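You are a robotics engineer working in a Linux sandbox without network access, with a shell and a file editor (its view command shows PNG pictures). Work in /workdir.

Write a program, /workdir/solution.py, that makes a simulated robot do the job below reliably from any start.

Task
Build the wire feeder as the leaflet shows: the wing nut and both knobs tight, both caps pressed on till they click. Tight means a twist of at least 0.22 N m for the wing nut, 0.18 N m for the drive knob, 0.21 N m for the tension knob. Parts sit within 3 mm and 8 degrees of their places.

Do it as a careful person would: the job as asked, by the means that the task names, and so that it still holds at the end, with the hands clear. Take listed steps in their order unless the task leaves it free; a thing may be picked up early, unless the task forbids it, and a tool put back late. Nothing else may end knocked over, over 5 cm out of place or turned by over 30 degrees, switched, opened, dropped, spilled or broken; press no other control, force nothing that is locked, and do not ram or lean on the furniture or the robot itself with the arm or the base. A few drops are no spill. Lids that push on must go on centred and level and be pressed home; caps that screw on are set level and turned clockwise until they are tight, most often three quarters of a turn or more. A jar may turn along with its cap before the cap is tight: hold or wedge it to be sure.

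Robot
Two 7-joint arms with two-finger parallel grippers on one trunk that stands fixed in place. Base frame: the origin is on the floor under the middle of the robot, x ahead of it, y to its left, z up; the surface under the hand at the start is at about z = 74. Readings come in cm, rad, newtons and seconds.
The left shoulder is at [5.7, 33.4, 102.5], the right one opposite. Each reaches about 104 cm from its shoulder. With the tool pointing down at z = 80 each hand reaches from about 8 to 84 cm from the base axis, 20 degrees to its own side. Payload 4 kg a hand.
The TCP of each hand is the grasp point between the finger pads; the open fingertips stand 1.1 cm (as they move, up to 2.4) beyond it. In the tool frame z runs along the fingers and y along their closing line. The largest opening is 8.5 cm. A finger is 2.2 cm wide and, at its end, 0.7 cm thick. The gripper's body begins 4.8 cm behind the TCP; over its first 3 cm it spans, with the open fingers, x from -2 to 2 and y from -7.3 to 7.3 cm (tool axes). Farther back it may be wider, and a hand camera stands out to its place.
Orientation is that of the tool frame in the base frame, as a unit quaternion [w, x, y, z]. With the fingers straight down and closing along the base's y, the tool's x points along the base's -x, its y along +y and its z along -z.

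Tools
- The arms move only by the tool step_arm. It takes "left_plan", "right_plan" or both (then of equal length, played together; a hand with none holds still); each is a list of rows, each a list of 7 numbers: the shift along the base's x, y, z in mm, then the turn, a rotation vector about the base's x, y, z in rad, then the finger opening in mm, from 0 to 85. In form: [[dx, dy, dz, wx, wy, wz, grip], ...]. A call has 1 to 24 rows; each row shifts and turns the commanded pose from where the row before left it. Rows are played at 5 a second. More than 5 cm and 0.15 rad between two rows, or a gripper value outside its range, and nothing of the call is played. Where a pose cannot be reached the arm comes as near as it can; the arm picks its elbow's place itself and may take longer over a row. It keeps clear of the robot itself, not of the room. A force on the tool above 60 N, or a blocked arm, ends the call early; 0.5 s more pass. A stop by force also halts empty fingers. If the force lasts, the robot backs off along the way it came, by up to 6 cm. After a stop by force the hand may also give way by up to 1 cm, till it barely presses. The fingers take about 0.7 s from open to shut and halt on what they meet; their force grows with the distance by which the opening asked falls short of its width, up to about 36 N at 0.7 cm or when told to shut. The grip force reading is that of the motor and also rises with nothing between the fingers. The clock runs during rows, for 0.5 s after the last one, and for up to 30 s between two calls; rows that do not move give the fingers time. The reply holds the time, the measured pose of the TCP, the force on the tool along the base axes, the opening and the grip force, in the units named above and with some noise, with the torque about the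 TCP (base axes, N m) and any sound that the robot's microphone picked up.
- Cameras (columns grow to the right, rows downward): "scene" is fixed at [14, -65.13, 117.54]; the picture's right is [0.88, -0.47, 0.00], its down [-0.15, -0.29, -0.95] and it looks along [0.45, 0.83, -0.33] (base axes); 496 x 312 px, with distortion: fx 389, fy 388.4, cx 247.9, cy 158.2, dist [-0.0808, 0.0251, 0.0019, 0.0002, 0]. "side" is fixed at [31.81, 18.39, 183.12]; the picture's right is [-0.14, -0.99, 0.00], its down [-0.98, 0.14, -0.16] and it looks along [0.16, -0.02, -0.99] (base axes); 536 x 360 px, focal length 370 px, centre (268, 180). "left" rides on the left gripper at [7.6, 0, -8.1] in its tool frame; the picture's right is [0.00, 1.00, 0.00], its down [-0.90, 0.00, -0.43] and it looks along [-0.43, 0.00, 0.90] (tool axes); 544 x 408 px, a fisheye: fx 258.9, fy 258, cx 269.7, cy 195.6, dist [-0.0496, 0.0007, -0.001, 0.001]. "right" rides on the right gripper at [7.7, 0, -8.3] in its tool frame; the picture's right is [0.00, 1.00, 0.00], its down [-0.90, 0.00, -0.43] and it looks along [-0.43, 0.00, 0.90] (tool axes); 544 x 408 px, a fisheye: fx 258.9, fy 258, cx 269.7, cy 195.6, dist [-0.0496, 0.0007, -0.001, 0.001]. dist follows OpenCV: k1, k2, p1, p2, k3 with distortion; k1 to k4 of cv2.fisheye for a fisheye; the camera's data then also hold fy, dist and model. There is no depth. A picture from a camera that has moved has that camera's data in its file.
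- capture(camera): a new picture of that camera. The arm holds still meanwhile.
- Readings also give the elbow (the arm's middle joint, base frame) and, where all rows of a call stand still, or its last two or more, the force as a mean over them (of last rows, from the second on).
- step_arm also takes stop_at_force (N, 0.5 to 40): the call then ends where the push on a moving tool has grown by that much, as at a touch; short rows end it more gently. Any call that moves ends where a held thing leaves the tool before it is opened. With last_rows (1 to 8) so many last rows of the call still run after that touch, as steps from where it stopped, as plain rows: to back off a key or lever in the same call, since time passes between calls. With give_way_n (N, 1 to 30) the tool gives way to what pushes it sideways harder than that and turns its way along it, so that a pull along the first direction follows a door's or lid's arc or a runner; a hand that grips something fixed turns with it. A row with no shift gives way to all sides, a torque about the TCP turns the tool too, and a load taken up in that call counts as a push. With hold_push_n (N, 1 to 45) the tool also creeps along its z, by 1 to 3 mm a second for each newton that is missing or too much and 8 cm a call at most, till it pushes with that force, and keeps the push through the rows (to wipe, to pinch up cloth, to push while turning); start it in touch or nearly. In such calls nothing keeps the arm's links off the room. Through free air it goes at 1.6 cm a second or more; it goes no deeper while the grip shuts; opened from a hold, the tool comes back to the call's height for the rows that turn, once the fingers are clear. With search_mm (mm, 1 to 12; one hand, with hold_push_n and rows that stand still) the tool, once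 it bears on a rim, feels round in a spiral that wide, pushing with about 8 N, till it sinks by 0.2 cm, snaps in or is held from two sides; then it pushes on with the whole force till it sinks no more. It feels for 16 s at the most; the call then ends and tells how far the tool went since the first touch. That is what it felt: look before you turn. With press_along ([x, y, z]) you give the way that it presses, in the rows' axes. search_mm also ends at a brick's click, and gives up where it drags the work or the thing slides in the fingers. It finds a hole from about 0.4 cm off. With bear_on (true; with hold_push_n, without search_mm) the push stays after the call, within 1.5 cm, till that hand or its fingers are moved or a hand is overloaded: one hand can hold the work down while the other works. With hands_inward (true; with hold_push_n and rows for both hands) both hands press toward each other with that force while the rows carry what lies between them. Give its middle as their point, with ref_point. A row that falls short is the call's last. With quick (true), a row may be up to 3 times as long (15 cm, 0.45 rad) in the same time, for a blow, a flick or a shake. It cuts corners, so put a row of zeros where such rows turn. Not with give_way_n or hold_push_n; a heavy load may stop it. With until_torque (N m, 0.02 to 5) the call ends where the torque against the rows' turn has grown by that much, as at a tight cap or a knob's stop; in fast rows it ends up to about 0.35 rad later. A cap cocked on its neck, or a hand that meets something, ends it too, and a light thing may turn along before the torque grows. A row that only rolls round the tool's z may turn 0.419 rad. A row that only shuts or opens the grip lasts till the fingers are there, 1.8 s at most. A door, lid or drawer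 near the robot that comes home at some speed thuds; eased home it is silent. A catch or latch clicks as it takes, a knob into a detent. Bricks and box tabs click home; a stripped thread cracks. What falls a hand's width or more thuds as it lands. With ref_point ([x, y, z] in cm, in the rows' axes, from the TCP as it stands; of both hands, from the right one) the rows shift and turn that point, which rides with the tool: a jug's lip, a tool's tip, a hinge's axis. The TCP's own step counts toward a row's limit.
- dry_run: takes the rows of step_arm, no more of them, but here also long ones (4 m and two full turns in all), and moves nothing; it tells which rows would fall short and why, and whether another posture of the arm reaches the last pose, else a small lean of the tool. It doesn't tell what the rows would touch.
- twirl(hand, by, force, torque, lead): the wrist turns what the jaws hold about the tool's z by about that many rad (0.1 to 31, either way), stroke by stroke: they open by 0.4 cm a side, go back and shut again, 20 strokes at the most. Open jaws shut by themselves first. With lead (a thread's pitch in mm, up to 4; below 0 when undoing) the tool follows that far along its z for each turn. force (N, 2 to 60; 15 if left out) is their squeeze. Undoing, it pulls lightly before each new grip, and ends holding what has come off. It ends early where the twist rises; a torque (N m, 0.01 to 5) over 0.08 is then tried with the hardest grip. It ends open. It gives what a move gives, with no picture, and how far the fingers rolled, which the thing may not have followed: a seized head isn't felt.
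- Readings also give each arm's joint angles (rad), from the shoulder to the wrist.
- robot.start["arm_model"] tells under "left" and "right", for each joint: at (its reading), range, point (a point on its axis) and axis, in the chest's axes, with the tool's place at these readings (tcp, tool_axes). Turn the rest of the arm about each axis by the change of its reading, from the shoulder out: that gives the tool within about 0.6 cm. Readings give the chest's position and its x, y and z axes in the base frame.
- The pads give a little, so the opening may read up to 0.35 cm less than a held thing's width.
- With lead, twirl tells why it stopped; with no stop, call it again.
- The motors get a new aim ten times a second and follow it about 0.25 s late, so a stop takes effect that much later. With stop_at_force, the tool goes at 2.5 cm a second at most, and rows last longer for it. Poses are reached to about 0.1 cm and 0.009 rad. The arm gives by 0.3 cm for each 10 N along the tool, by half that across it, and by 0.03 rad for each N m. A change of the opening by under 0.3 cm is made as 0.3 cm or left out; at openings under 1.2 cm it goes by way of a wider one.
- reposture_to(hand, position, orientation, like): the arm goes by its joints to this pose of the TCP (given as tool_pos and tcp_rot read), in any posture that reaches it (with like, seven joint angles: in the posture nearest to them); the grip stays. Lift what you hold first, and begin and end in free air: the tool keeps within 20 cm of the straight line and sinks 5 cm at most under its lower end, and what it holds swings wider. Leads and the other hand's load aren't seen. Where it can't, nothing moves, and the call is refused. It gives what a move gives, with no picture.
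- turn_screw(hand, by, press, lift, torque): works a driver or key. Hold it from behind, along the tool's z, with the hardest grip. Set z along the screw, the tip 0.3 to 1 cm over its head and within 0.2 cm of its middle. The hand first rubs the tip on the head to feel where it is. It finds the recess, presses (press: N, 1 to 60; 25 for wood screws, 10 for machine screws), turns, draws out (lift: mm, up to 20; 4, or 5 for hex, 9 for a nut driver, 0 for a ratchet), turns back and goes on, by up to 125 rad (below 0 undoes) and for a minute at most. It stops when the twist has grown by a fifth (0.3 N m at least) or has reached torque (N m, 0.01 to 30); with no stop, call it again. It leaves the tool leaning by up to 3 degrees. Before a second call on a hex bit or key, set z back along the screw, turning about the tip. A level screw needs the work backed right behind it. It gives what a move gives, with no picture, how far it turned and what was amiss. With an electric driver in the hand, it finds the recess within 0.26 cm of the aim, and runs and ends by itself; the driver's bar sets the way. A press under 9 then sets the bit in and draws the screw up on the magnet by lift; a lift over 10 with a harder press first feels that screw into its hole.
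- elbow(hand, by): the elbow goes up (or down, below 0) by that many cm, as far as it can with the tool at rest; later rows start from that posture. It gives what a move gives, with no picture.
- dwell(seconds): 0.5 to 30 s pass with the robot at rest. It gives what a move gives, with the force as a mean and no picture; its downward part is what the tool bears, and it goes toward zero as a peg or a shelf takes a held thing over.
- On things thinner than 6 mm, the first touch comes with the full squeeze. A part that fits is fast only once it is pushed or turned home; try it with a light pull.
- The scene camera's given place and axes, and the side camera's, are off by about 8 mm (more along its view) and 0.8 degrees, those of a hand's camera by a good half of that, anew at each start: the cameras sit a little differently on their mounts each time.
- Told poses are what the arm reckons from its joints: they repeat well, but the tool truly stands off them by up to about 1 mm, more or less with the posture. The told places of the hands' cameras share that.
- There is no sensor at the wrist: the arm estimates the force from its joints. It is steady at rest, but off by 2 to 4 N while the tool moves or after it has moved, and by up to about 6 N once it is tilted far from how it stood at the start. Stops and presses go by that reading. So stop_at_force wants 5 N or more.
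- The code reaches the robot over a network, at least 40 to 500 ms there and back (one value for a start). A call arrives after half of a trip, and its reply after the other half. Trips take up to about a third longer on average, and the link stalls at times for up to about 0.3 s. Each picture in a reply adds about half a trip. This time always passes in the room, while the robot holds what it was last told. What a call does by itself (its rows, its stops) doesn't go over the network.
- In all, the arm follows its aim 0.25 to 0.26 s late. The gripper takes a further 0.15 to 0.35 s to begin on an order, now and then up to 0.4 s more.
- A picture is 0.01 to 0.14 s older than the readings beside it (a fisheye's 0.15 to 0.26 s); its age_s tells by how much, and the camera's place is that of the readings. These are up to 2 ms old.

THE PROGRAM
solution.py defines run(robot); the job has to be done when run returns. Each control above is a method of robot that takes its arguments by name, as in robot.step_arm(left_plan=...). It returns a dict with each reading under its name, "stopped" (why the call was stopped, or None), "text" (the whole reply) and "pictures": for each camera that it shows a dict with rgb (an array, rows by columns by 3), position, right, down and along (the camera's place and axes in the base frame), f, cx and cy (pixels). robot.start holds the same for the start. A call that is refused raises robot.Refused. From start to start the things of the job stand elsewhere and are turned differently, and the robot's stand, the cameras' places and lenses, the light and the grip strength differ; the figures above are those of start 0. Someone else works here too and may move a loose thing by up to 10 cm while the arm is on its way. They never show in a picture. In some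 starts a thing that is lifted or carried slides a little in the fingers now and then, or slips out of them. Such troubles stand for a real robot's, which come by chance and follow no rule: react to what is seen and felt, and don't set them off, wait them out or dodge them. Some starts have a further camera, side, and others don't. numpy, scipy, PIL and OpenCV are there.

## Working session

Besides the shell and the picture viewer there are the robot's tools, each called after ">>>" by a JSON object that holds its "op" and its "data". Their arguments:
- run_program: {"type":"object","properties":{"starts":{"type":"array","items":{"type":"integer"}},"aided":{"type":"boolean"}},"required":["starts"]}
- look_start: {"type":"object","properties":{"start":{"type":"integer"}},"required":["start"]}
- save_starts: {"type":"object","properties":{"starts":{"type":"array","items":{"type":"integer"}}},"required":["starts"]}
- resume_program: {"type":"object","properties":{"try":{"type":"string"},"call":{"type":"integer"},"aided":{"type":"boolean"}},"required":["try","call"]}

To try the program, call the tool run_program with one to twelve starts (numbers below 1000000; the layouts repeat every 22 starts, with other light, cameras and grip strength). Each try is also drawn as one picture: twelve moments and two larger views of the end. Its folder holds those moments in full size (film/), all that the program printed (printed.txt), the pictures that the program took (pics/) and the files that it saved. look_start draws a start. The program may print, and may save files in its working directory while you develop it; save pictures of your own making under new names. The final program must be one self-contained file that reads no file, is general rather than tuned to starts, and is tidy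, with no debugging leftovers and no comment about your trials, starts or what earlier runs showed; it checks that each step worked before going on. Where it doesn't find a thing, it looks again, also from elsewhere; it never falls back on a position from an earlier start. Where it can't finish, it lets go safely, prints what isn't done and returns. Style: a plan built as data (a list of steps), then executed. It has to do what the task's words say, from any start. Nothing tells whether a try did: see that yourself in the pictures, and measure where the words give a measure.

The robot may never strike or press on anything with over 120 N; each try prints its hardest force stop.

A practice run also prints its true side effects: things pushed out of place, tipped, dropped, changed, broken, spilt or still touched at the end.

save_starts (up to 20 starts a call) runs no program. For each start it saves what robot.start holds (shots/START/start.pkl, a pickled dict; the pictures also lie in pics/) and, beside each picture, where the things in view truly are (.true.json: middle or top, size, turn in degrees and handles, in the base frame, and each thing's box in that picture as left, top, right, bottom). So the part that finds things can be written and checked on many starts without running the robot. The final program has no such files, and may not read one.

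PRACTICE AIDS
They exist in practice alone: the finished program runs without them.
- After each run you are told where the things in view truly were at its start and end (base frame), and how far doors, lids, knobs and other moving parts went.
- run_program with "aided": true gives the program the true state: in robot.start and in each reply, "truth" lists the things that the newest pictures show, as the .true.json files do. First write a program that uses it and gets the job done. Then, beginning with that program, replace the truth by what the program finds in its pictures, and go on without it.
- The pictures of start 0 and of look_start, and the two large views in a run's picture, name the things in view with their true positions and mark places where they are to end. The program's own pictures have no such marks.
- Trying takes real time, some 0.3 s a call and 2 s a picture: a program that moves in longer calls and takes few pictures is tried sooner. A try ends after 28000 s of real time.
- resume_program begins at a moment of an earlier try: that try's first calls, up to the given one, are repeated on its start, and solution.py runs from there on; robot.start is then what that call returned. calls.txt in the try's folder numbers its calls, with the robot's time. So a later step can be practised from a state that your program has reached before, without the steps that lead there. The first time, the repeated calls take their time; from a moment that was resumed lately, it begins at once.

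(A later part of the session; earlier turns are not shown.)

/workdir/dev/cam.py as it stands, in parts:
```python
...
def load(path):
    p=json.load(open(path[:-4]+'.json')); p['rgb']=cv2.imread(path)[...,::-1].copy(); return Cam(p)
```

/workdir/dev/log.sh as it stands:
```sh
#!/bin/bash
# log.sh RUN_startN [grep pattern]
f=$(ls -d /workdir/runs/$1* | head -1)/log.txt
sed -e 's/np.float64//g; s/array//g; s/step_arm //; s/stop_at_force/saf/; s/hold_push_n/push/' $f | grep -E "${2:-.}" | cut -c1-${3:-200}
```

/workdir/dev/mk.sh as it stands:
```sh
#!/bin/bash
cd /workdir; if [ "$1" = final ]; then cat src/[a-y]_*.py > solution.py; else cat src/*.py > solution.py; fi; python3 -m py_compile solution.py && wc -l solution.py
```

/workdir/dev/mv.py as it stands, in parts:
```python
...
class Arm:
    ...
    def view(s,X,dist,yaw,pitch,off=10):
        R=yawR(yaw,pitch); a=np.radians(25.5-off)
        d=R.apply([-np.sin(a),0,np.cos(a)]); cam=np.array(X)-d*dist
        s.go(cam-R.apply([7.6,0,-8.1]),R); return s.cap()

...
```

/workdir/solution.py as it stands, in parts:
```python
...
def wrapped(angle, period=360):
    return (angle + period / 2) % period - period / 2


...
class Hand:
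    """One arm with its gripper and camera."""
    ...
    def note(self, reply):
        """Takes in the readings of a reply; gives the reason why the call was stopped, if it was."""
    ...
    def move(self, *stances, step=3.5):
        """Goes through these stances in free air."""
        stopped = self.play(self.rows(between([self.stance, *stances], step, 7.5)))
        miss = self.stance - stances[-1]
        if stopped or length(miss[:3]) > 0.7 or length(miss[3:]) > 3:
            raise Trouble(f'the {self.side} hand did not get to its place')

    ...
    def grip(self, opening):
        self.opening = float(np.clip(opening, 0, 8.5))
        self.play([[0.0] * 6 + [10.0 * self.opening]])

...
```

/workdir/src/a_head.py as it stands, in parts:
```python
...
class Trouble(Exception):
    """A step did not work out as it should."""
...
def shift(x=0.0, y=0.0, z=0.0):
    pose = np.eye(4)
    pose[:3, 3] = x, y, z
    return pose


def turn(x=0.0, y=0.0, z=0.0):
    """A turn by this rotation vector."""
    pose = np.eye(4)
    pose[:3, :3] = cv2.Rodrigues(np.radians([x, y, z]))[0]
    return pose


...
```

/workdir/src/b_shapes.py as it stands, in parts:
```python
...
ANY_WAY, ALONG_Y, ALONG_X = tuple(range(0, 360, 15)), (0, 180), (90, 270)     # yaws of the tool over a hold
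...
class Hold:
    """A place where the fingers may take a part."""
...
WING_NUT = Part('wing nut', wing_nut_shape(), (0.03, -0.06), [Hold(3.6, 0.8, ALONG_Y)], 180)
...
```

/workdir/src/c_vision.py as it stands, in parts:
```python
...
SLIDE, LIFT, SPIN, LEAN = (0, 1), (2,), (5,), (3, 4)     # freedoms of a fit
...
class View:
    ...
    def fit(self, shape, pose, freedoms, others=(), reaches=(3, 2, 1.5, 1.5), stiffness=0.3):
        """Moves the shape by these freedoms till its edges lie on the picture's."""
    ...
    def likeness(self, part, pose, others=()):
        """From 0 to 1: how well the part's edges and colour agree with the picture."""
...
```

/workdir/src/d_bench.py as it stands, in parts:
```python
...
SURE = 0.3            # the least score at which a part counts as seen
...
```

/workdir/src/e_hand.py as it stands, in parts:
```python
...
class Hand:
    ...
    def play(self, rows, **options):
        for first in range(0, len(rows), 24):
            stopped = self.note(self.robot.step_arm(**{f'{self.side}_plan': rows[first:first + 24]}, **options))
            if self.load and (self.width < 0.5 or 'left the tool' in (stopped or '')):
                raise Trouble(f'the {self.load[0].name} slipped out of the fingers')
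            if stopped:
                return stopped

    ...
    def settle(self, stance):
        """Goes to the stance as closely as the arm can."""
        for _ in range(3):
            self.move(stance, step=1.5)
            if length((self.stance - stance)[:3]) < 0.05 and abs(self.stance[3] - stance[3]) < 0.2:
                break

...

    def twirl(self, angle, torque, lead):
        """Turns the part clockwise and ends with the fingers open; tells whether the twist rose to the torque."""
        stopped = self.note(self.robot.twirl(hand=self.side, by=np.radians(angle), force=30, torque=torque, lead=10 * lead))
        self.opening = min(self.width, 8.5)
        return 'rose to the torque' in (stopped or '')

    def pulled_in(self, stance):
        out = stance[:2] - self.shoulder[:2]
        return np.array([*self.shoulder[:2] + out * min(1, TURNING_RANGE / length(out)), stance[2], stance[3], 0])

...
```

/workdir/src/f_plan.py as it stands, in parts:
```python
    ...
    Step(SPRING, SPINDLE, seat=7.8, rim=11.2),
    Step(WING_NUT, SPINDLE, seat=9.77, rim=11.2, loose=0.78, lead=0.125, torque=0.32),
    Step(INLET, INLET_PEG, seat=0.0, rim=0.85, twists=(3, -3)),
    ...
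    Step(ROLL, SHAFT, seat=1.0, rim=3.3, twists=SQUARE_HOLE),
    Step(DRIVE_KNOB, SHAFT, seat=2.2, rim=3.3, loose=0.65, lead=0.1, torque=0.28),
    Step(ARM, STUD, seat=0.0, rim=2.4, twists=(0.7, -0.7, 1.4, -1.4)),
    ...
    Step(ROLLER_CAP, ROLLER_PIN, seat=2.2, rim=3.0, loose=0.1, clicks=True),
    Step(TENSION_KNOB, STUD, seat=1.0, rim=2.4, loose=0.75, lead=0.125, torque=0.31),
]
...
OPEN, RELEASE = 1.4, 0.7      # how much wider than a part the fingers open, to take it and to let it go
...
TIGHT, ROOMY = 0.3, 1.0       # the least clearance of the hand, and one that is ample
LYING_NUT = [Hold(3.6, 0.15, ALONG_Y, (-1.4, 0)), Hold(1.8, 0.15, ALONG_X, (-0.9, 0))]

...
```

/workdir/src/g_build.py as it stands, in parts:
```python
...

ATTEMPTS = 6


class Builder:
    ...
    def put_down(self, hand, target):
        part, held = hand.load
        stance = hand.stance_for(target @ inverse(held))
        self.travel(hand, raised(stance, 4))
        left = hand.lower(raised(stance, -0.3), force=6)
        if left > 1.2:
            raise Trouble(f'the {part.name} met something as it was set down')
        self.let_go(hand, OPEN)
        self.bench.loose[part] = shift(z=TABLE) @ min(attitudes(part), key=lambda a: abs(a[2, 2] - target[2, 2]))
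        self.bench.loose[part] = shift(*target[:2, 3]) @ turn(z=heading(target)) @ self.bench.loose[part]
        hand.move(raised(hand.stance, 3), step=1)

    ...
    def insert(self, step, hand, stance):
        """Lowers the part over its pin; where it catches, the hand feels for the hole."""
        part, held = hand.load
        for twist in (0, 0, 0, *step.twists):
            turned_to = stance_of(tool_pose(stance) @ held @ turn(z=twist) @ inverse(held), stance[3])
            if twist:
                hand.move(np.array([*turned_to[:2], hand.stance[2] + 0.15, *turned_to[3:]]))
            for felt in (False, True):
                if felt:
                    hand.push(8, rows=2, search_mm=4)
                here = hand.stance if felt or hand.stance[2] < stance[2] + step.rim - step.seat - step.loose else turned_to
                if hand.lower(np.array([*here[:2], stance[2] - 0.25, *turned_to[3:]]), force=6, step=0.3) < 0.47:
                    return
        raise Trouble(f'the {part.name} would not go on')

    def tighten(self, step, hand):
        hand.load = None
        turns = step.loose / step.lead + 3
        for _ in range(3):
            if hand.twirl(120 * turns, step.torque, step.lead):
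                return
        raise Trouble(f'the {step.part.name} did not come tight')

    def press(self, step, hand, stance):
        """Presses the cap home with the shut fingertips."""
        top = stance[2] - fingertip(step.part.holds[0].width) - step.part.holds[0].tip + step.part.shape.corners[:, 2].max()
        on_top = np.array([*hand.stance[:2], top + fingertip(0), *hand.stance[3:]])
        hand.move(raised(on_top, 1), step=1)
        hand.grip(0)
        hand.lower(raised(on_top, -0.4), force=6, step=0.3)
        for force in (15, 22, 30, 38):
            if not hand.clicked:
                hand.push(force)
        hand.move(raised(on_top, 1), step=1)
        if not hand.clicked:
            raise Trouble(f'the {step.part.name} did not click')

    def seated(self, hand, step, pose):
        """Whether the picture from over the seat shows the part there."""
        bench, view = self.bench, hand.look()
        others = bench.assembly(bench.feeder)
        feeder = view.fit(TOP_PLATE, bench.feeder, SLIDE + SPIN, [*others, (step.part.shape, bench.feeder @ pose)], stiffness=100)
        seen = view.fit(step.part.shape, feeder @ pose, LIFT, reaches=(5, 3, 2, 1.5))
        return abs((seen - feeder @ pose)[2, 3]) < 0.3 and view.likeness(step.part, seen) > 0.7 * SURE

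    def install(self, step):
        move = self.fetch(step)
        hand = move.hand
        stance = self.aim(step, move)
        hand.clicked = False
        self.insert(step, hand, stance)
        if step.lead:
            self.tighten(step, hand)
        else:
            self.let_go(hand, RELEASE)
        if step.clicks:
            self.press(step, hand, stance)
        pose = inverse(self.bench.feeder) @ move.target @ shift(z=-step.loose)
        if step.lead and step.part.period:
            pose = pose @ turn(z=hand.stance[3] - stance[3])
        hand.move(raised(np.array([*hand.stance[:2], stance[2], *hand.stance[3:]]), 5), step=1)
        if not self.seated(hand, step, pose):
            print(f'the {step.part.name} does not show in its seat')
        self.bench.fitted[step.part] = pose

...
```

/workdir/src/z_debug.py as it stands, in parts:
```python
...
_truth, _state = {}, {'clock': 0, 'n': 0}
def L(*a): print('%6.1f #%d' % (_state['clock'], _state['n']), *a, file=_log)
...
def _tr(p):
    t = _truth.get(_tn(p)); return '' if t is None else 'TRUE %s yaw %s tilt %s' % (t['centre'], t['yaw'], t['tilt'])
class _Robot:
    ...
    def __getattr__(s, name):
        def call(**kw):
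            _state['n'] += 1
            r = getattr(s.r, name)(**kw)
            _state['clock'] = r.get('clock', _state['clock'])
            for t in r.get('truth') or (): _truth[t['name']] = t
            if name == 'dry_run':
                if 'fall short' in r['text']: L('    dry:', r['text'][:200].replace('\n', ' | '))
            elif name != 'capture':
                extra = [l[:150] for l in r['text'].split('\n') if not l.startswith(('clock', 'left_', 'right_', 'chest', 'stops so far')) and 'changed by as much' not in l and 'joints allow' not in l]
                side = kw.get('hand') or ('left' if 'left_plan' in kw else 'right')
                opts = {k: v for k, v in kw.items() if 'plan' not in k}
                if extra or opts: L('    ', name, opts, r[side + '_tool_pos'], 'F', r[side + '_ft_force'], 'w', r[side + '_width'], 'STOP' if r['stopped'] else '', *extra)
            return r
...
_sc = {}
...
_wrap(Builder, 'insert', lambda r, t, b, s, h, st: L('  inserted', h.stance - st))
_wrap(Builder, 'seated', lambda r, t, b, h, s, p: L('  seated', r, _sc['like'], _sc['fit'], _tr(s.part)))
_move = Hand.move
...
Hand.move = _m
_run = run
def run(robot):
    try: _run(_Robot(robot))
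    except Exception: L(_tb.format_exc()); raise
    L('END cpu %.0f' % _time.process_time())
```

>>> {"op": "resume_program", "data": {"try": "016_start0", "call": 263, "aided": true}}

```text
start 0: the program ran to its end; ended at 802 s after 118 calls; force stops 0; side effects: feed wing is still touched; picture: runs/017_start0/film.png
truly, at the start (base frame, cm): brake disc middle [40.3, 30.3, 74.5], turned -179.0 degrees; small wire spool middle [56.2, 44.1, 76.9], turned -16.0 degrees; spool washer middle [69.3, 25.9, 74.5], turned -46.0 degrees; brake spring middle [46.9, 13.7, 75.0], turned 3.0 degrees; inlet guide middle [67.0, -16.9, 75.3], turned -168.0 degrees; outlet guide middle [48.8, -5.3, 75.3], turned -91.0 degrees; shaft spacer middle [44.7, 5.2, 74.5], turned 1.0 degrees; drive roll middle [52.6, -12.9, 74.6], turned 166.0 degrees; pressure arm middle [75.1, 13.4, 75.5], turned 118.0 degrees; pressure roller middle [63.0, -10.1, 74.6], turned 114.0 degrees; wing nut middle [66.9, 37.9, 74.8], turned 132.0 degrees; drive knob middle [69.9, -10.5, 75.4], turned 75.0 degrees; roller cap middle [71.2, 1.2, 74.7], turned -7.0 degrees; pivot cap middle [34.8, -2.1, 74.8], turned -73.0 degrees; tension knob middle [78.2, -13.6, 75.5], turned 135.0 degrees; feeder base middle [57.0, 14.0, 82.0], turned -90.0 degrees
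truly, at the end (base frame, cm): brake disc middle [57.0, 21.6, 79.3], turned -141.0 degrees; small wire spool middle [57.0, 21.5, 82.7], turned -15.0 degrees; spool washer middle [57.0, 21.5, 86.1], turned -77.0 degrees; brake spring middle [57.0, 21.7, 87.5], turned -44.0 degrees; inlet guide middle [67.0, -16.9, 75.3], turned -168.0 degrees; outlet guide middle [48.8, -5.3, 75.3], turned -91.0 degrees; shaft spacer middle [44.7, 5.2, 74.5], turned 1.0 degrees; drive roll middle [52.6, -12.9, 74.6], turned 166.0 degrees; pressure arm middle [75.1, 13.4, 75.5], turned 118.0 degrees; pressure roller middle [63.0, -10.1, 74.6], turned 114.0 degrees; wing nut middle [57.0, 21.5, 89.6], turned -111.0 degrees; drive knob middle [69.9, -10.5, 75.4], turned 75.0 degrees; roller cap middle [71.2, 1.2, 74.7], turned -7.0 degrees; pivot cap middle [34.8, -2.1, 74.8], turned -73.0 degrees; tension knob middle [78.2, -13.6, 75.5], turned 135.0 degrees; feeder base middle [57.0, 14.0, 82.0], turned -90.0 degrees
yaw 195.9 nut -74.0 89.6 Tz -0.02 w 3.61 []
yaw 205.8 nut -64.0 89.6 Tz -0.06 w 3.61 []
yaw 215.7 nut -55.0 89.6 Tz -0.04 w 3.61 []
yaw 225.8 nut -45.0 89.6 Tz 0.04 w 3.61 []
yaw 216.3 nut -54.0 89.6 Tz 0.17 w 3.61 []
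yaw 205.9 nut -64.0 89.6 Tz 0.1 w 3.61 []
yaw 195.8 nut -74.0 89.6 Tz 0.06 w 3.61 []
yaw 190.8 nut -79.0 89.6 Tz 0.19 w 3.61 []
yaw 186.0 nut -83.0 89.6 Tz 0.01 w 3.61 []
yaw 181.1 nut -87.0 89.6 Tz 0.12 w 3.61 []
yaw 176.0 nut -90.0 89.6 Tz 0.09 w 3.61 []
yaw 171.1 nut -94.0 89.6 Tz 0.01 w 3.61 []
yaw 165.9 nut -95.0 89.6 Tz 0.23 w 3.61 []
yaw 160.9 nut -95.0 89.6 Tz 0.06 w 3.56 []
yaw 155.7 nut -95.0 89.6 Tz -0.1 w 3.52 []
yaw 150.8 nut -94.0 89.6 Tz -0.11 w 3.41 []
yaw 145.7 nut -93.0 89.6 Tz -0.09 w 3.28 []
yaw 140.8 nut -64.0 89.6 Tz -0.08 w 1.61 []
yaw 136.1 nut -65.0 89.6 Tz 0.16 w 1.61 []
yaw 131.3 nut -67.0 89.6 Tz 0.16 w 1.61 []
yaw 126.1 nut -72.0 89.6 Tz 0.16 w 1.61 []
yaw 121.1 nut -77.0 89.6 Tz 0.08 w 1.61 []
yaw 115.9 nut -81.0 89.6 Tz 0.2 w 1.65 []
yaw 111.1 nut -82.0 89.6 Tz 0.2 w 1.65 []
yaw 106.3 nut -83.0 89.6 Tz 0.13 w 1.67 []
yaw 101.3 nut -84.0 89.6 Tz 0.1 w 1.67 []
yaw 96.0 nut -84.0 89.6 Tz 0.15 w 1.67 []
yaw 90.8 nut -84.0 89.6 Tz 0.19 w 1.67 []
yaw 86.0 nut -84.0 89.6 Tz 0.09 w 1.67 []
yaw 81.0 nut -84.0 89.6 Tz 0.0 w 1.65 []
yaw 75.8 nut -84.0 89.6 Tz 0.09 w 1.61 []
yaw 71.0 nut -85.0 89.6 Tz 0.09 w 1.61 []
yaw 66.3 nut -87.0 89.6 Tz 0.19 w 1.61 []
yaw 61.2 nut -92.0 89.6 Tz 0.14 w 1.61 []
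yaw 56.1 nut -97.0 89.6 Tz 0.16 w 1.61 []
yaw 51.2 nut -102.0 89.6 Tz 0.14 w 1.61 []
yaw 46.5 nut -106.0 89.6 Tz 0.17 w 1.61 []
yaw 41.5 nut -111.0 89.6 Tz 0.26 w 1.61 []
```

```bash
cd /workdir; cat src/[a-e]_*.py > solution.py; cat >> solution.py <<'E'
def run(robot):
    robot.start=robot.dwell(seconds=.5)
    h=Hand(robot,'left'); h.grip(5.4)
    def tr(): return [t for t in robot.capture(camera='left')['truth'] if t['name']=='wing nut'][0]
    t=tr(); s=h.stance.copy(); s[2]=91.55; s[3]=235+wrapped(t['yaw']-235,180); h.move(s); h.grip(0)
    def rd():
        T=[]
        for i in range(8):
            r=robot.step_arm(left_plan=[[0]*7]*2); h.note(r); T.append(r['left_wrist_torque'][2])
        t=tr()
        print('%.0f'%h.stance[3],t['yaw'],'Tz %.2f %.2f'%(np.mean(T),np.std(T)),h.width,end=' | '); return np.mean(T)
    rd()
    def tn(d):
        r=robot.step_arm(left_plan=[[0,0,0,0,0,np.radians(d)/4,0]]*4)
        if 'heard' in r['text'] or r['stopped']: print(r['text'].split('\n')[-2:])
    for d in(20,20,20,20): tn(d); rd()
    for i in range(26):
        tn(-20 if i<4 else -10)
        if abs(rd())>2 or h.stance[3]<-10: break
    h.grip(5.4)
E
```

```text
(no output)
```

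>>> {"op": "resume_program", "data": {"try": "016_start0", "call": 263, "aided": true}}

```text
start 0: the program crashed; ended at 938 s after 265 calls; force stops 0; side effects: feed wing is still touched; picture: runs/018_start0/film.png
truly, at the start (base frame, cm): brake disc middle [40.3, 30.3, 74.5], turned -179.0 degrees; small wire spool middle [56.2, 44.1, 76.9], turned -16.0 degrees; spool washer middle [69.3, 25.9, 74.5], turned -46.0 degrees; brake spring middle [46.9, 13.7, 75.0], turned 3.0 degrees; inlet guide middle [67.0, -16.9, 75.3], turned -168.0 degrees; outlet guide middle [48.8, -5.3, 75.3], turned -91.0 degrees; shaft spacer middle [44.7, 5.2, 74.5], turned 1.0 degrees; drive roll middle [52.6, -12.9, 74.6], turned 166.0 degrees; pressure arm middle [75.1, 13.4, 75.5], turned 118.0 degrees; pressure roller middle [63.0, -10.1, 74.6], turned 114.0 degrees; wing nut middle [66.9, 37.9, 74.8], turned 132.0 degrees; drive knob middle [69.9, -10.5, 75.4], turned 75.0 degrees; roller cap middle [71.2, 1.2, 74.7], turned -7.0 degrees; pivot cap middle [34.8, -2.1, 74.8], turned -73.0 degrees; tension knob middle [78.2, -13.6, 75.5], turned 135.0 degrees; feeder base middle [57.0, 14.0, 82.0], turned -90.0 degrees
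truly, at the end (base frame, cm): small wire spool middle [56.7, 21.9, 82.7], turned -12.0 degrees; spool washer middle [56.7, 21.9, 86.0], turned -73.0 degrees; brake spring middle [56.6, 22.1, 87.5], turned -40.0 degrees; inlet guide middle [67.0, -16.9, 75.3], turned -168.0 degrees; outlet guide middle [48.8, -5.3, 75.3], turned -91.0 degrees; shaft spacer middle [44.7, 5.2, 74.5], turned 1.0 degrees; drive roll middle [52.6, -12.9, 74.6], turned 166.0 degrees; pressure arm middle [75.1, 13.4, 75.5], turned 118.0 degrees; pressure roller middle [63.0, -10.1, 74.6], turned 114.0 degrees; wing nut middle [56.6, 21.9, 89.6], turned -138.0 degrees; drive knob middle [69.9, -10.5, 75.4], turned 75.0 degrees; roller cap middle [71.2, 1.2, 74.7], turned -7.0 degrees; pivot cap middle [34.8, -2.1, 74.8], turned -73.0 degrees; tension knob middle [78.2, -13.6, 75.5], turned 135.0 degrees; feeder base middle [56.8, 14.4, 82.0], turned -89.0 degrees; short tube middle [54.3, -29.3, 75.2], turned 0.0 degrees
286 -74.0 Tz -0.05 0.02 1.67 | 306 -74.0 Tz 0.04 0.02 1.61 | 326 -59.0 Tz 0.06 0.03 1.61 | 346 -39.0 Tz 0.08 0.00 1.61 | 366 -19.0 Tz -0.06 0.00 1.61 | 346 -36.0 Tz 0.09 0.03 1.56 | 326 -55.0 Tz 0.09 0.03 1.61 | 306 -73.0 Tz 0.21 0.02 1.61 | 286 -80.0 Tz 0.19 0.02 1.67 | 276 -80.0 Tz 0.08 0.02 1.67 | 266 -80.0 Tz -0.02 0.01 1.65 | 256 -81.0 Tz 0.14 0.03 1.56 | 246 -88.0 Tz 0.16 0.01 1.61 | 236 -98.0 Tz 0.16 0.02 1.61 | 226 -107.0 Tz 0.11 0.05 1.61 | 216 -117.0 Tz 0.21 0.11 1.61 | 206 -126.0 Tz 0.28 0.11 1.61 | 196 -136.0 Tz 0.25 0.07 1.61 | 188 -139.0 Tz 1.15 0.06 1.85 | 179 -139.0 Tz 1.49 0.10 2.44 | 167 -139.0 Tz 0.59 0.03 2.4 | 157 -139.0 Tz 0.57 0.03 2.49 | 146 -139.0 Tz 0.46 0.03 2.55 | 136 -139.0 Tz 0.36 0.03 2.55 | 125 -139.0 Tz 0.05 0.01 1.41 | Traceback (most recent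 call last):
  File "<frozen runpy>", line 203, in _run_module_as_main
  File "<frozen runpy>", line 88, in _run_code
  File "solution.py", line 926, in run
    if abs(rd())>2 or h.stance[3]<-10: break
           ~~^^
  File "solution.py", line 917, in rd
    t=tr()
  File "solution.py", line 911, in tr
    def tr(): return [t for t in robot.capture(camera='left')['truth'] if t['name']=='wing nut'][0]
                     ~~~~~~~~~~~~~~~~~~~~~~~~~~~~~~~~~~~~~~~~~~~~~~~~~~~~~~~~~~~~~~~~~~~~~~~~~~~^^^
IndexError: list index out of range
```

```bash
cd /workdir; python3 - <<'E'
p='src/e_hand.py'; s=open(p).read()
a=s.index('    def twirl(self'); b=s.index('    def pulled_in')
s=s[:a]+'''    def roll(self, angle, step, sink=0.0, **options):
        """Turns about the vertical, in rows of this step; tells whether that was stopped."""
        count = int(abs(angle) / step) + 1
        return bool(self.play([[0, 0, -10 * sink / count, 0, 0, np.radians(angle) / count, 10.0 * self.opening]] * count, **options))

'''+s[b:]
open(p,'w').write(s)

p='src/g_build.py'; s=open(p).read()
a=s.index('    def tighten(self'); b=s.index('    def press(self')
s=s[:a]+'''    def tighten(self, step, hand):
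        """Turns the part clockwise, stroke by stroke, till it resists with the step's torque."""
        part, held = hand.load
        hand.load, axis, z = None, (hand.pose @ held)[:2, 3], hand.stance[2]
        last_yaw, turns = 140 * hand.sign - STROKE / 2, step.loose / step.lead
        back, done, slow = 90 if part is WING_NUT else STROKE, 0.0, False
        while done < turns + 4:
            yaw = hand.stance[3]
            angle = max(yaw - last_yaw, 1)
            slow |= done + angle / 360 > turns - 1
            resists = hand.roll(-angle, 2.5 if slow else 20, step.lead * angle / 360, until_torque=step.torque)
            done += (yaw - hand.stance[3]) / 360
            hand.grip(part.holds[0].width + OPEN)
            if resists and slow:
                return
            slow |= resists
            hand.roll(back, 22)
            hand.settle(np.array([*axis, z - step.lead * min(done, turns), hand.stance[3], 0]))
            hand.grip(0)
            back = 180 if part is WING_NUT else STROKE
        hand.grip(part.holds[0].width + OPEN)
        raise Trouble(f'the {part.name} did not come tight')

'''+s[b:]
s=s.replace("ATTEMPTS = 6\n","ATTEMPTS = 6\nSTROKE = 220          # of the wrist, when it turns a knob\n")
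s=s.replace("force=6, step=0.3) < 0.47:","force=6, step=0.3) < 0.25 + near:")
s=s.replace('''        part, held = hand.load
        for twist in (0, 0, 0,''','''        part, held = hand.load
        near = min(0.5, (step.rim - step.seat - step.loose) / 2)
        for twist in (0, 0, 0,''')
s=s.replace('''        seen = view.fit(step.part.shape, feeder @ pose, LIFT, reaches=(5, 3, 2, 1.5))
        return abs((seen - feeder @ pose)[2, 3]) < 0.3 and view.likeness(step.part, seen) > 0.7 * SURE''','''        score, height = max((view.likeness(step.part, shift(z=z) @ feeder @ pose), z) for z in np.arange(-0.2, 1.3, 0.1))
        L('   zscan', round(score, 2), round(height, 1))
        return score > 0.7 * SURE and height < 0.35''')
s=s.replace("pose = pose @ turn(z=hand.stance[3] - stance[3])","pose = pose @ turn(z=hand.stance[3] - stance[3] + 135)")
open(p,'w').write(s)

p='src/f_plan.py'; s=open(p).read()
s=s.replace("lead=0.125, torque=0.32","lead=0.125, torque=0.5").replace("torque=0.28","torque=0.35").replace("torque=0.31","torque=0.35")
s=s.replace("LYING_NUT = [Hold(3.6, 0.15, ALONG_Y, (-1.4, 0)), Hold(1.8, 0.15, ALONG_X, (-0.9, 0))]","LYING_NUT = [Hold(3.6, 0.15, ALONG_Y, (-1.4, 0))]")
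open(p,'w').write(s)

p='src/z_debug.py'; s=open(p).read()
s=s.replace("_run = run\n",'''import pickle as _pk, sys as _sys
_views = []
_look = Hand.look
def _lk(h):
    v = _look(h); f = _sys._getframe(1); loc = f.f_locals; b = loc['self'].bench
    part = loc.get('part') or getattr(loc.get('step'), 'part', None)
    _views.append(dict(tag=f.f_code.co_name, n=_state['n'], side=h.side, png=cv2.imencode('.png', v.rgb)[1], cam={k: x for k, x in _state['pic'].items() if k != 'rgb'}, tool=h.pose, width=h.width, mount=h.mount, part=part and part.name,
                       held=h.load and h.load[1], known=b.loose.get(part), feeder=b.feeder, fitted={p.name: x for p, x in b.fitted.items()}, truth=_state['truth'], pose=loc.get('pose')))
    return v
Hand.look = _lk
_roll = Hand.roll
def _rl(h, a, *r, **k):
    s = _roll(h, a, *r, **k)
    if a < 0 and _truth:
        t = [t for t in h.robot.capture(camera=h.side)['truth'] if t['name'] == _sys._getframe(1).f_locals['part'].name]
        L('   roll %.0f to %.0f' % (a, h.stance[3]), s, h.width, t and (t[0]['centre'], t[0]['yaw']))
    return s
Hand.roll = _rl
_run = run
''')
s=s.replace("    L('END cpu","    finally: _pk.dump(_views, open('views.pkl', 'wb'))\n    L('END cpu")
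s=s.replace("            if name == 'dry_run':","            if name == 'capture': _state['pic'], _state['truth'] = r['pictures'][kw['camera']], r.get('truth')\n            if name == 'dry_run':")
s=s.replace("'w', r[side + '_width'], 'STOP'","'Tz', r[side + '_wrist_torque'][2], 'w', r[side + '_width'], 'STOP'")
s=s.replace("_sc['like'], _sc['fit'], _tr(s.part)))","_tr(s.part)))")
open(p,'w').write(s)
E
dev/mk.sh
```

```text
1462 solution.py
```

>>> {"op": "run_program", "data": {"starts": [0], "aided": true}}

```text
start 0: the program ran to its end; ended at 1319 s after 782 calls; force stops 0; side effects: none; picture: runs/019_start0/film.png
truly, at the start (base frame, cm): brake disc middle [40.3, 30.3, 74.5], turned -179.0 degrees; small wire spool middle [56.2, 44.1, 76.9], turned -16.0 degrees; spool washer middle [69.3, 25.9, 74.5], turned -46.0 degrees; brake spring middle [46.9, 13.7, 75.0], turned 3.0 degrees; inlet guide middle [67.0, -16.9, 75.3], turned -168.0 degrees; outlet guide middle [48.8, -5.3, 75.3], turned -91.0 degrees; shaft spacer middle [44.7, 5.2, 74.5], turned 1.0 degrees; drive roll middle [52.6, -12.9, 74.6], turned 166.0 degrees; pressure arm middle [75.1, 13.4, 75.5], turned 118.0 degrees; pressure roller middle [63.0, -10.1, 74.6], turned 114.0 degrees; wing nut middle [66.9, 37.9, 74.8], turned 132.0 degrees; drive knob middle [69.9, -10.5, 75.4], turned 75.0 degrees; roller cap middle [71.2, 1.2, 74.7], turned -7.0 degrees; pivot cap middle [34.8, -2.1, 74.8], turned -73.0 degrees; tension knob middle [78.2, -13.6, 75.5], turned 135.0 degrees; feeder base middle [57.0, 14.0, 82.0], turned -90.0 degrees
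truly, at the end (base frame, cm): brake disc middle [57.1, 21.5, 79.3], turned -137.0 degrees; small wire spool middle [57.0, 21.5, 82.7], turned 63.0 degrees; spool washer middle [57.0, 21.6, 86.1], turned -68.0 degrees; brake spring middle [57.0, 21.7, 87.6], turned -36.0 degrees; inlet guide middle [57.0, 11.9, 80.1], turned -89.0 degrees; outlet guide middle [57.0, 1.9, 80.1], turned -90.0 degrees; shaft spacer middle [55.5, 7.0, 79.3], turned 27.0 degrees; drive roll middle [55.5, 7.0, 80.4], turned 175.0 degrees; pressure arm middle [60.2, 6.9, 80.3], turned -90.0 degrees; pressure roller middle [63.0, -10.1, 74.6], turned 114.0 degrees; wing nut middle [57.0, 21.5, 89.6], turned -100.0 degrees; drive knob middle [55.5, 7.0, 82.4], turned 8.0 degrees; roller cap middle [71.2, 1.2, 74.7], turned -7.0 degrees; pivot cap middle [34.8, -2.1, 74.8], turned -73.0 degrees; tension knob middle [78.2, -13.6, 75.5], turned 135.0 degrees; magnet middle [47.5, 57.0, 75.7], turned -90.0 degrees
the spool would not go on
the brake spring does not show in its seat
the wing nut is not where it was
the wing nut is not where it was
the wing nut is not where it was
no way to take the shaft spacer was found
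no way to take the shaft spacer was found
no way to take the pressure roller was found
no way to take the pressure roller was found
no way to take the pressure roller was found
no way to take the pressure roller was found
no way to take the pressure roller was found
no way to take the pressure roller was found
Not done: pressure roller, pivot cap, roller cap, tension knob
```

```bash
cd /workdir; dev/log.sh 019 | grep -v -E "saf|until_torq|take True|  aim plate|inserted" | sed -E 's/\(\(\[[^]]*\]\), //' | cut -c1-170 | sed -n 8,130p
```

```text
 150.8 #75    zscan 0.54 0.0
 150.8 #75   seated True TRUE [57.0, 21.5, 79.3] yaw -134.0 tilt 0
 150.8 #76 SPOOL plan 0.1s left final cost 0.9 [ 56.24  44.14  80.99 135.     0.  ] [ 57.03  21.61  86.72 119.98   0.  ]
 157.2 #79   locate True 0.66 [56.23 44.19 76.9 ] -0 TRUE [56.2, 44.1, 76.9] yaw -16.0 tilt 0
 165.2 #86   held 0.82 [0.17 0.07 0.   0.  ] ([56.29, 44.15, 76.9 ]), (-0.0)) TRUE [56.3, 44.1, 76.9] yaw -16.0 tilt 0
 171.3 #89   held 0.54 [ 0.1  -0.01  0.    0.  ] ([57.13, 21.59, 93.59]), (-15.0)) TRUE [57.1, 21.7, 93.1] yaw -35.0 tilt 0
 189.9 #95      {'push': 8, 'search_mm': 4} [56.92, 21.51, 87.3] F [0.4, 0.7, -4.0] Tz 0.04 w 3.41 STOP the left tool went since the first touch: [-0.14, -0.05, 0.01] sto
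 200.2 #98      {'push': 8, 'search_mm': 4} [57.05, 21.57, 87.3] F [-0.9, 0.0, -0.9] Tz 0.1 w 3.41 STOP the left tool went since the first touch: [0.11, 0.05, -0.01] stop
 209.7 #101      {'push': 8, 'search_mm': 4} [56.91, 21.51, 87.32] F [2.1, -1.3, -4.9] Tz 0.06 w 3.41 STOP the left tool went since the first touch: [-0.16, -0.05, 0.02] 
 210.8 #102 insert RAISED Trouble('the spool would not go on')
 223.9 #110 SPOOL plan 0.1s left final cost 0.9 [ 57.    35.5   80.99 165.     0.  ] [ 57.03  21.61  86.72 179.98   0.  ]
 226.5 #112   locate True 0.68 [57.07 35.57 76.9 ] 75 TRUE [57.0, 35.4, 76.9] yaw 52.0 tilt 0
 235.0 #119   held 0.81 [0.13 0.16 0.   0.  ] ([57.16, 35.61, 76.9 ]), (75.0)) TRUE [57.1, 35.6, 76.9] yaw 52.0 tilt 0
 240.3 #122   held 0.82 [0.05 0.12 0.   0.  ] ([57.21, 21.68, 93.6 ]), (89.7)) TRUE [57.1, 21.7, 93.6] yaw 66.0 tilt 0
 253.7 #128    zscan 0.74 0.1
 253.7 #128   seated True TRUE [57.0, 21.5, 82.7] yaw 67.0 tilt 0
 253.7 #129 SPOOL WASHER plan 0.1s left final cost 0.8 [ 69.41  25.87  76.47 150.     0.  ] [ 57.03  21.61  88.   134.98   0.  ]
 260.0 #133   locate True 0.79 [69.39 26.04 74.5 ] -0 TRUE [69.3, 25.9, 74.5] yaw -46.0 tilt 0
 268.1 #140   held 0.85 [0.04 0.08 0.   0.  ] ([69.37, 26.01, 74.5 ]), (-0.0)) TRUE [69.3, 26.0, 74.5] yaw -45.0 tilt 0
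 274.4 #144   held 0.77 [0.07 0.12 0.   0.  ] ([57.01, 21.65, 91.13]), (-15.2)) TRUE [57.0, 21.6, 91.1] yaw -60.0 tilt 0
 285.1 #149      {'push': 8, 'search_mm': 4} [56.95, 21.56, 88.1] F [-0.5, 1.2, 1.0] Tz 0.18 w 3.48 STOP the left tool went since the first touch: [-0.15, -0.11, -4.39] s
 289.4 #153    zscan 0.63 0.0
 289.4 #153   seated True TRUE [57.0, 21.6, 86.1] yaw -60.0 tilt 0
 289.4 #154 BRAKE SPRING plan 0.1s left final cost 4.3 [ 46.92  13.73  76.95 180.     0.  ] [ 57.03  21.61  89.48 149.98   0.  ]
 294.8 #158   locate True 0.63 [46.98 13.85 75.  ] -0 TRUE [46.9, 13.7, 75.0] yaw 3.0 tilt 0
 303.0 #165   held 0.52 [ 0.04 -0.03  0.    0.  ] ([47.03, 13.84, 75.  ]), (0.0)) TRUE [46.9, 13.8, 75.0] yaw 2.0 tilt 0
 308.7 #169   held 0.52 [-0.01  0.01  0.    0.  ] ([57.01, 21.53, 91.64]), (-30.1)) TRUE [56.9, 21.6, 91.7] yaw -28.0 tilt 0
 318.0 #176    zscan 0.43 0.4
 318.0 #176   seated False TRUE [56.9, 21.7, 87.6] yaw -28.0 tilt 0
 318.0 #177 WING NUT plan 0.1s left stage cost 0.9 [ 67.3   38.19  76.47 221.18   0.  ] [67.   37.6  76.48 90.    0.  ]
 322.8 #180   locate True 0.58 [66.93 37.96 74.8 ] -138 TRUE [66.9, 37.9, 74.8] yaw 132.0 tilt 90
 344.0 #192 WING NUT plan 0.0s left stage cost 4.7 [67.   36.76 76.66 90.   30.  ] [ 65.26  38.    76.48 180.   -55.  ]
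 348.8 #196   locate False 0.4 [66.74 38.3  74.8 ] 103 TRUE [66.8, 38.0, 74.8] yaw -1.0 tilt 90
 348.8 #197 WING NUT plan 0.0s left stage cost 4.8 [ 67.02  37.09  76.66 103.15  30.  ] [ 65.26  40.5   76.48 180.   -55.  ]
 351.2 #200 locate RAISED Trouble('the wing nut is not where it was')
 410.8 #230 survey 5.6s [57.03 14.11 78.73] -90.02141349063955 missing []
 410.8 #231 WING NUT plan 0.1s left stage cost 1.0 [66.97 37.48 76.47 79.4   0.  ] [69.5  37.6  76.48 90.    0.  ]
 427.4 #235   locate False 0.53 [66.77 38.02 74.8 ] 97 TRUE [66.8, 38.0, 74.8] yaw -1.0 tilt 90
 427.4 #236 WING NUT plan 0.0s left stage cost 4.8 [66.91 36.78 76.66 96.73 30.  ] [ 65.26  40.5   76.48 180.   -55.  ]
 431.4 #239   locate True 0.34 [66.67 38.21 74.8 ] 109 TRUE [66.8, 38.0, 74.8] yaw -1.0 tilt 90
 441.2 #245   take False w 4.99
 441.2 #246 WING NUT plan 0.0s left stage cost 4.9 [ 67.07  37.04  76.66 108.8   30.  ] [ 65.32  40.95  76.48 165.   -55.  ]
 444.6 #250 locate RAISED Trouble('the wing nut is not where it was')
 504.9 #280 survey 5.6s [57.03 14.11 78.73] -90.02141349063955 missing []
 504.9 #281 WING NUT plan 0.2s left stage cost 0.9 [65.98 37.74 76.47 42.13  0.  ] [ 64.6   35.11  76.48 105.     0.  ]
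 521.6 #285   locate True 0.53 [66.23 38.18 74.8 ] 55 TRUE [66.2, 38.1, 74.8] yaw -39.0 tilt 90
 530.2 #291      {} [65.95, 37.93, 76.41] F [1.5, 1.6, 2.1] Tz 0.02 w 0.88 STOP stopped in row 1 (left hand): the held thing left the tool; the commanded pose is now the 
 532.4 #293   take False w 5.04
 532.4 #294 WING NUT plan 0.1s left stage cost 1.1 [66.   37.85 76.47 54.7   0.  ] [64.15 40.3  76.48 30.    0.  ]
 536.0 #298 locate RAISED Trouble('the wing nut is not where it was')
 595.0 #328 survey 5.4s [57.03 14.11 78.73] -90.02141349063955 missing []
 595.0 #329 WING NUT plan 0.0s left final cost 0.8 [ 67.85  40.34  77.12 141.13   0.  ] [57.03 21.61 92.4  89.98  0.  ]
 611.7 #333   locate True 0.33 [67.92 40.31 75.  ] 141 TRUE [67.7, 40.1, 75.0] yaw 50.0 tilt 0
 620.6 #340   held 0.53 [0.09 0.2  0.   0.  ] ([67.92, 40.41, 75.  ]), (140.7)) TRUE [67.9, 40.4, 75.1] yaw 51.0 tilt 0
 627.4 #344   held 0.53 [0.03 0.08 0.   0.  ] ([57.12, 21.66, 91.64]), (90.3)) TRUE [57.1, 21.6, 91.7] yaw 0.0 tilt 0
 631.4 #348    roll -60 to 30 False 3.61 ([57.0, 21.5, 90.4], -60.0)
 640.6 #356    roll -90 to 30 False 1.67 ([57.0, 21.5, 90.3], -150.0)
 653.3 #364    roll -180 to 30 False 1.67 ([57.0, 21.5, 90.3], 30.0)
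 665.0 #372    roll -180 to 30 False 0.4 ([57.0, 21.5, 90.2], -150.0)
 676.8 #380    roll -180 to 30 False 1.67 ([57.0, 21.5, 90.1], 29.0)
 688.2 #388    roll -180 to 31 False 0.4 ([57.0, 21.5, 90.1], -149.0)
 699.7 #396    roll -181 to 30 False 1.67 ([57.0, 21.5, 90.0], 30.0)
 711.0 #404    roll -180 to 30 False 1.67 ([57.0, 21.5, 89.9], -150.0)
 722.3 #412    roll -180 to 30 False 0.4 ([57.0, 21.5, 89.9], 30.0)
 734.3 #420    roll -180 to 30 False 1.67 ([57.0, 21.5, 89.8], -150.0)
 743.0 #426      {} [56.99, 21.5, 92.38] F [0.2, 0.6, 0.6] Tz -0.02 w 0.4 STOP stopped in row 1 (left hand): the held thing left the tool; the commanded pose is now the m
 745.9 #428    roll -180 to 30 False 0.4 ([57.0, 21.5, 89.8], 30.0)
 772.3 #439    roll -180 to 30 False 1.67 ([57.0, 21.5, 89.7], -151.0)
 799.7 #450    roll -180 to 30 False 1.67 ([57.0, 21.5, 89.6], 29.0)
 828.3 #459    roll -180 to 54 True 1.61 ([57.0, 21.5, 89.6], -100.0)
 831.5 #462    zscan 0.37 -0.2
 831.5 #462   seated True TRUE [57.0, 21.5, 89.6] yaw -100.0 tilt 0
 831.5 #463 INLET GUIDE plan 0.2s right stage cost 1.0 [  66.39  -17.01   77.75 -166.66    0.  ] [  66.32  -16.82   77.76 -195.      0.  ]
 841.6 #466   locate True 0.55 [ 67.04 -16.82  75.3 ] -168 TRUE [67.0, -16.9, 75.3] yaw -168.0 tilt 0
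 860.5 #479 INLET GUIDE plan 0.0s right final cost 2.5 [ 66.32 -16.82  77.75 -15.     0.  ] [  57.03   11.31   82.48 -270.02    0.  ]
 869.1 #483   locate True 0.64 [ 66.91 -16.93  75.3 ] 165 TRUE [66.9, -17.0, 75.3] yaw 166.0 tilt 0
 876.2 #489   held 0.64 [0.01 0.02 0.   0.  ] ([ 66.91, -16.95,  75.3 ]), (165.3)) TRUE [67.0, -17.0, 75.3] yaw 166.0 tilt 0
 889.1 #494   held 0.61 [0.03 0.05 0.   0.  ] ([56.99, 12.08, 81.64]), (-89.8)) TRUE [57.0, 12.1, 81.7] yaw -90.0 tilt 0
 896.4 #499      {'push': 8, 'search_mm': 4} [56.94, 11.13, 82.48] F [-0.9, -0.7, -0.2] Tz 0.19 w 1.61 STOP the right tool went since the first touch: [-0.09, -0.1, -0.84
 901.2 #503    zscan 0.52 0.1
 901.2 #503   seated True TRUE [57.0, 11.9, 80.1] yaw -89.0 tilt 0
 901.2 #504     dry: left hand would fall short: row 2, 3, 4, 5, 6 (row 2: the arm would meet the other arm; short by 20.0 cm and 0.332 rad; no clear posture reaches the 
 901.2 #505 OUTLET GUIDE plan 0.0s right final cost 0.7 [ 48.93  -4.42  77.75 -91.65   0.  ] [ 57.03   2.91  82.48 -90.02   0.  ]
 909.3 #508   locate True 0.54 [48.86 -5.22 75.3 ] -91 TRUE [48.8, -5.3, 75.3] yaw -91.0 tilt 0
 917.5 #515   held 0.65 [ 0. -0.  0.  0.] ([48.8 , -5.22, 75.3 ]), (-91.2)) TRUE [48.8, -5.3, 75.3] yaw -92.0 tilt 0
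 922.4 #519   held 0.73 [-0.  0.  0.  0.] ([57.1 ,  2.04, 81.58]), (-89.8)) TRUE [57.1, 1.9, 81.6] yaw -90.0 tilt 0
 930.1 #526    zscan 0.69 0.1
 930.1 #526   seated True TRUE [57.0, 1.9, 80.1] yaw -90.0 tilt 0
 930.1 #527     dry: left hand would fall short: row 3, 6, 7 (row 3: the arm would meet the other arm; short by 1.3 cm and 0.07 rad; no clear posture reaches the last pos
 930.1 #528     dry: left hand would fall short: row 3, 6, 7 (row 3: the arm would meet the other arm; short by 1.2 cm and 0.07 rad; no clear posture reaches the last pos
 930.1 #529     dry: left hand would fall short: row 3, 6, 7 (row 3: the arm would meet the other arm; short by 1.4 cm and 0.087 rad; no clear posture reaches the last po
 930.1 #530     dry: left hand would fall short: row 3, 6, 7 (row 3: the arm would meet the other arm; short by 1.3 cm and 0.07 rad; no clear posture reaches the last pos
 930.1 #531     dry: left hand would fall short: row 3, 6, 7 (row 3: the arm would meet the other arm; short by 1.2 cm and 0.07 rad; no clear posture reaches the last pos
 930.1 #532     dry: left hand would fall short: row 3, 6, 7 (row 3: the arm would meet the other arm; short by 1.4 cm and 0.087 rad; no clear posture reaches the last po
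 930.1 #533     dry: left hand would fall short: row 3, 6, 7 (row 3: the arm would meet the other arm; short by 1.4 cm and 0.087 rad; no clear posture reaches the last po
 930.1 #534     dry: left hand would fall short: row 3, 6, 7, 8 (row 3: the arm would meet the other arm; short by 1.4 cm and 0.087 rad; no clear posture reaches the last
 930.1 #535     dry: left hand would fall short: row 3, 6, 7 (row 3: the arm would meet the other arm; short by 1.3 cm and 0.07 rad; no clear posture reaches the last pos
 930.1 #536     dry: left hand would fall short: row 3, 6, 7 (row 3: the arm would meet the other arm; short by 1.2 cm and 0.07 rad; no clear posture reaches the last pos
 930.1 #537     dry: left hand would fall short: row 3, 6, 7 (row 3: the arm would meet the other arm; short by 1.4 cm and 0.087 rad; no clear posture reaches the last po
 930.1 #538     dry: left hand would fall short: row 3, 6, 7 (row 3: the arm would meet the other arm; short by 1.4 cm and 0.087 rad; no clear posture reaches the last po
 930.1 #539     dry: left hand would fall short: row 3 (row 3: the arm would meet the other arm; short by 1.3 cm and 0.07 rad; another posture of the arm reaches the last
 930.1 #540     dry: left hand would fall short: row 3 (row 3: the arm would meet the other arm; short by 1.3 cm and 0.07 rad; another posture of the arm reaches the last
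 930.1 #541     dry: left hand would fall short: row 3 (row 3: the arm would meet the other arm; short by 1.3 cm and 0.07 rad; another posture of the arm reaches the last
 930.1 #542     dry: left hand would fall short: row 3 (row 3: the arm would meet the other arm; short by 1.3 cm and 0.07 rad; another posture of the arm reaches the last
 930.1 #543     dry: left hand would fall short: row 3 (row 3: the arm would meet the other arm; short by 1.3 cm and 0.07 rad; another posture of the arm reaches the last
 930.1 #544     dry: left hand would fall short: row 3 (row 3: the arm would meet the other arm; short by 1.3 cm and 0.07 rad; another posture of the arm reaches the last
 930.1 #545     dry: left hand would fall short: row 3 (row 3: the arm would meet the other arm; short by 1.3 cm and 0.07 rad; another posture of the arm reaches the last
 930.1 #546     dry: left hand would fall short: row 3 (row 3: the arm would meet the other arm; short by 1.3 cm and 0.07 rad; another posture of the arm reaches the last
 930.1 #547     dry: left hand would fall short: row 3 (row 3: the arm would meet the other arm; short by 1.3 cm and 0.07 rad; another posture of the arm reaches the last
 930.1 #548     dry: left hand would fall short: row 3 (row 3: the arm would meet the other arm; short by 1.3 cm and 0.07 rad; another posture of the arm reaches the last
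 930.1 #549     dry: left hand would fall short: row 3 (row 3: the arm would meet the other arm; short by 1.3 cm and 0.07 rad; another posture of the arm reaches the last
 930.1 #550     dry: left hand would fall short: row 3 (row 3: the arm would meet the other arm; short by 1.3 cm and 0.07 rad; another posture of the arm reaches the last
 930.1 #550 next_move RAISED Trouble('no way to take the shaft spacer was found')
 930.1 #551     dry: left hand would fall short: row 3, 6, 7 (row 3: the arm would meet the other arm; short by 1.4 cm and 0.087 rad; no clear posture reaches the last po
 930.1 #552     dry: left hand would fall short: row 3, 6, 7 (row 3: the arm would meet the other arm; short by 1.3 cm and 0.07 rad; no clear posture reaches the last pos
 930.1 #553     dry: left hand would fall short: row 3, 6, 7, 8 (row 3: the arm would meet the other arm; short by 1.2 cm and 0.07 rad; no clear posture reaches the last 
 930.1 #554     dry: left hand would fall short: row 3, 6, 7, 8 (row 3: the arm would meet the other arm; short by 1.4 cm and 0.087 rad; no clear posture reaches the last
 930.1 #555     dry: left hand would fall short: row 3, 6, 7 (row 3: the arm would meet the other arm; short by 1.2 cm and 0.07 rad; no clear posture reaches the last pos
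 930.1 #556     dry: left hand would fall short: row 3, 6, 7 (row 3: the arm would meet the other arm; short by 1.4 cm and 0.087 rad; no clear posture reaches the last po
 930.1 #557     dry: left hand would fall short: row 2, 5, 6 (row 2: the arm would meet the other arm; short by 1.4 cm and 0.052 rad; no clear posture reaches the last po
 930.1 #558     dry: left hand would fall short: row 3, 6, 7 (row 3: the arm would meet the other arm; short by 1.2 cm and 0.07 rad; no clear posture reaches the last pos
 930.1 #559     dry: left hand would fall short: row 3, 6, 7 (row 3: the arm would meet the other arm; short by 1.4 cm and 0.087 rad; no clear posture reaches the last po
 930.1 #560     dry: left hand would fall short: row 3, 6, 7 (row 3: the arm would meet the other arm; short by 1.3 cm and 0.07 rad; no clear posture reaches the last pos
```

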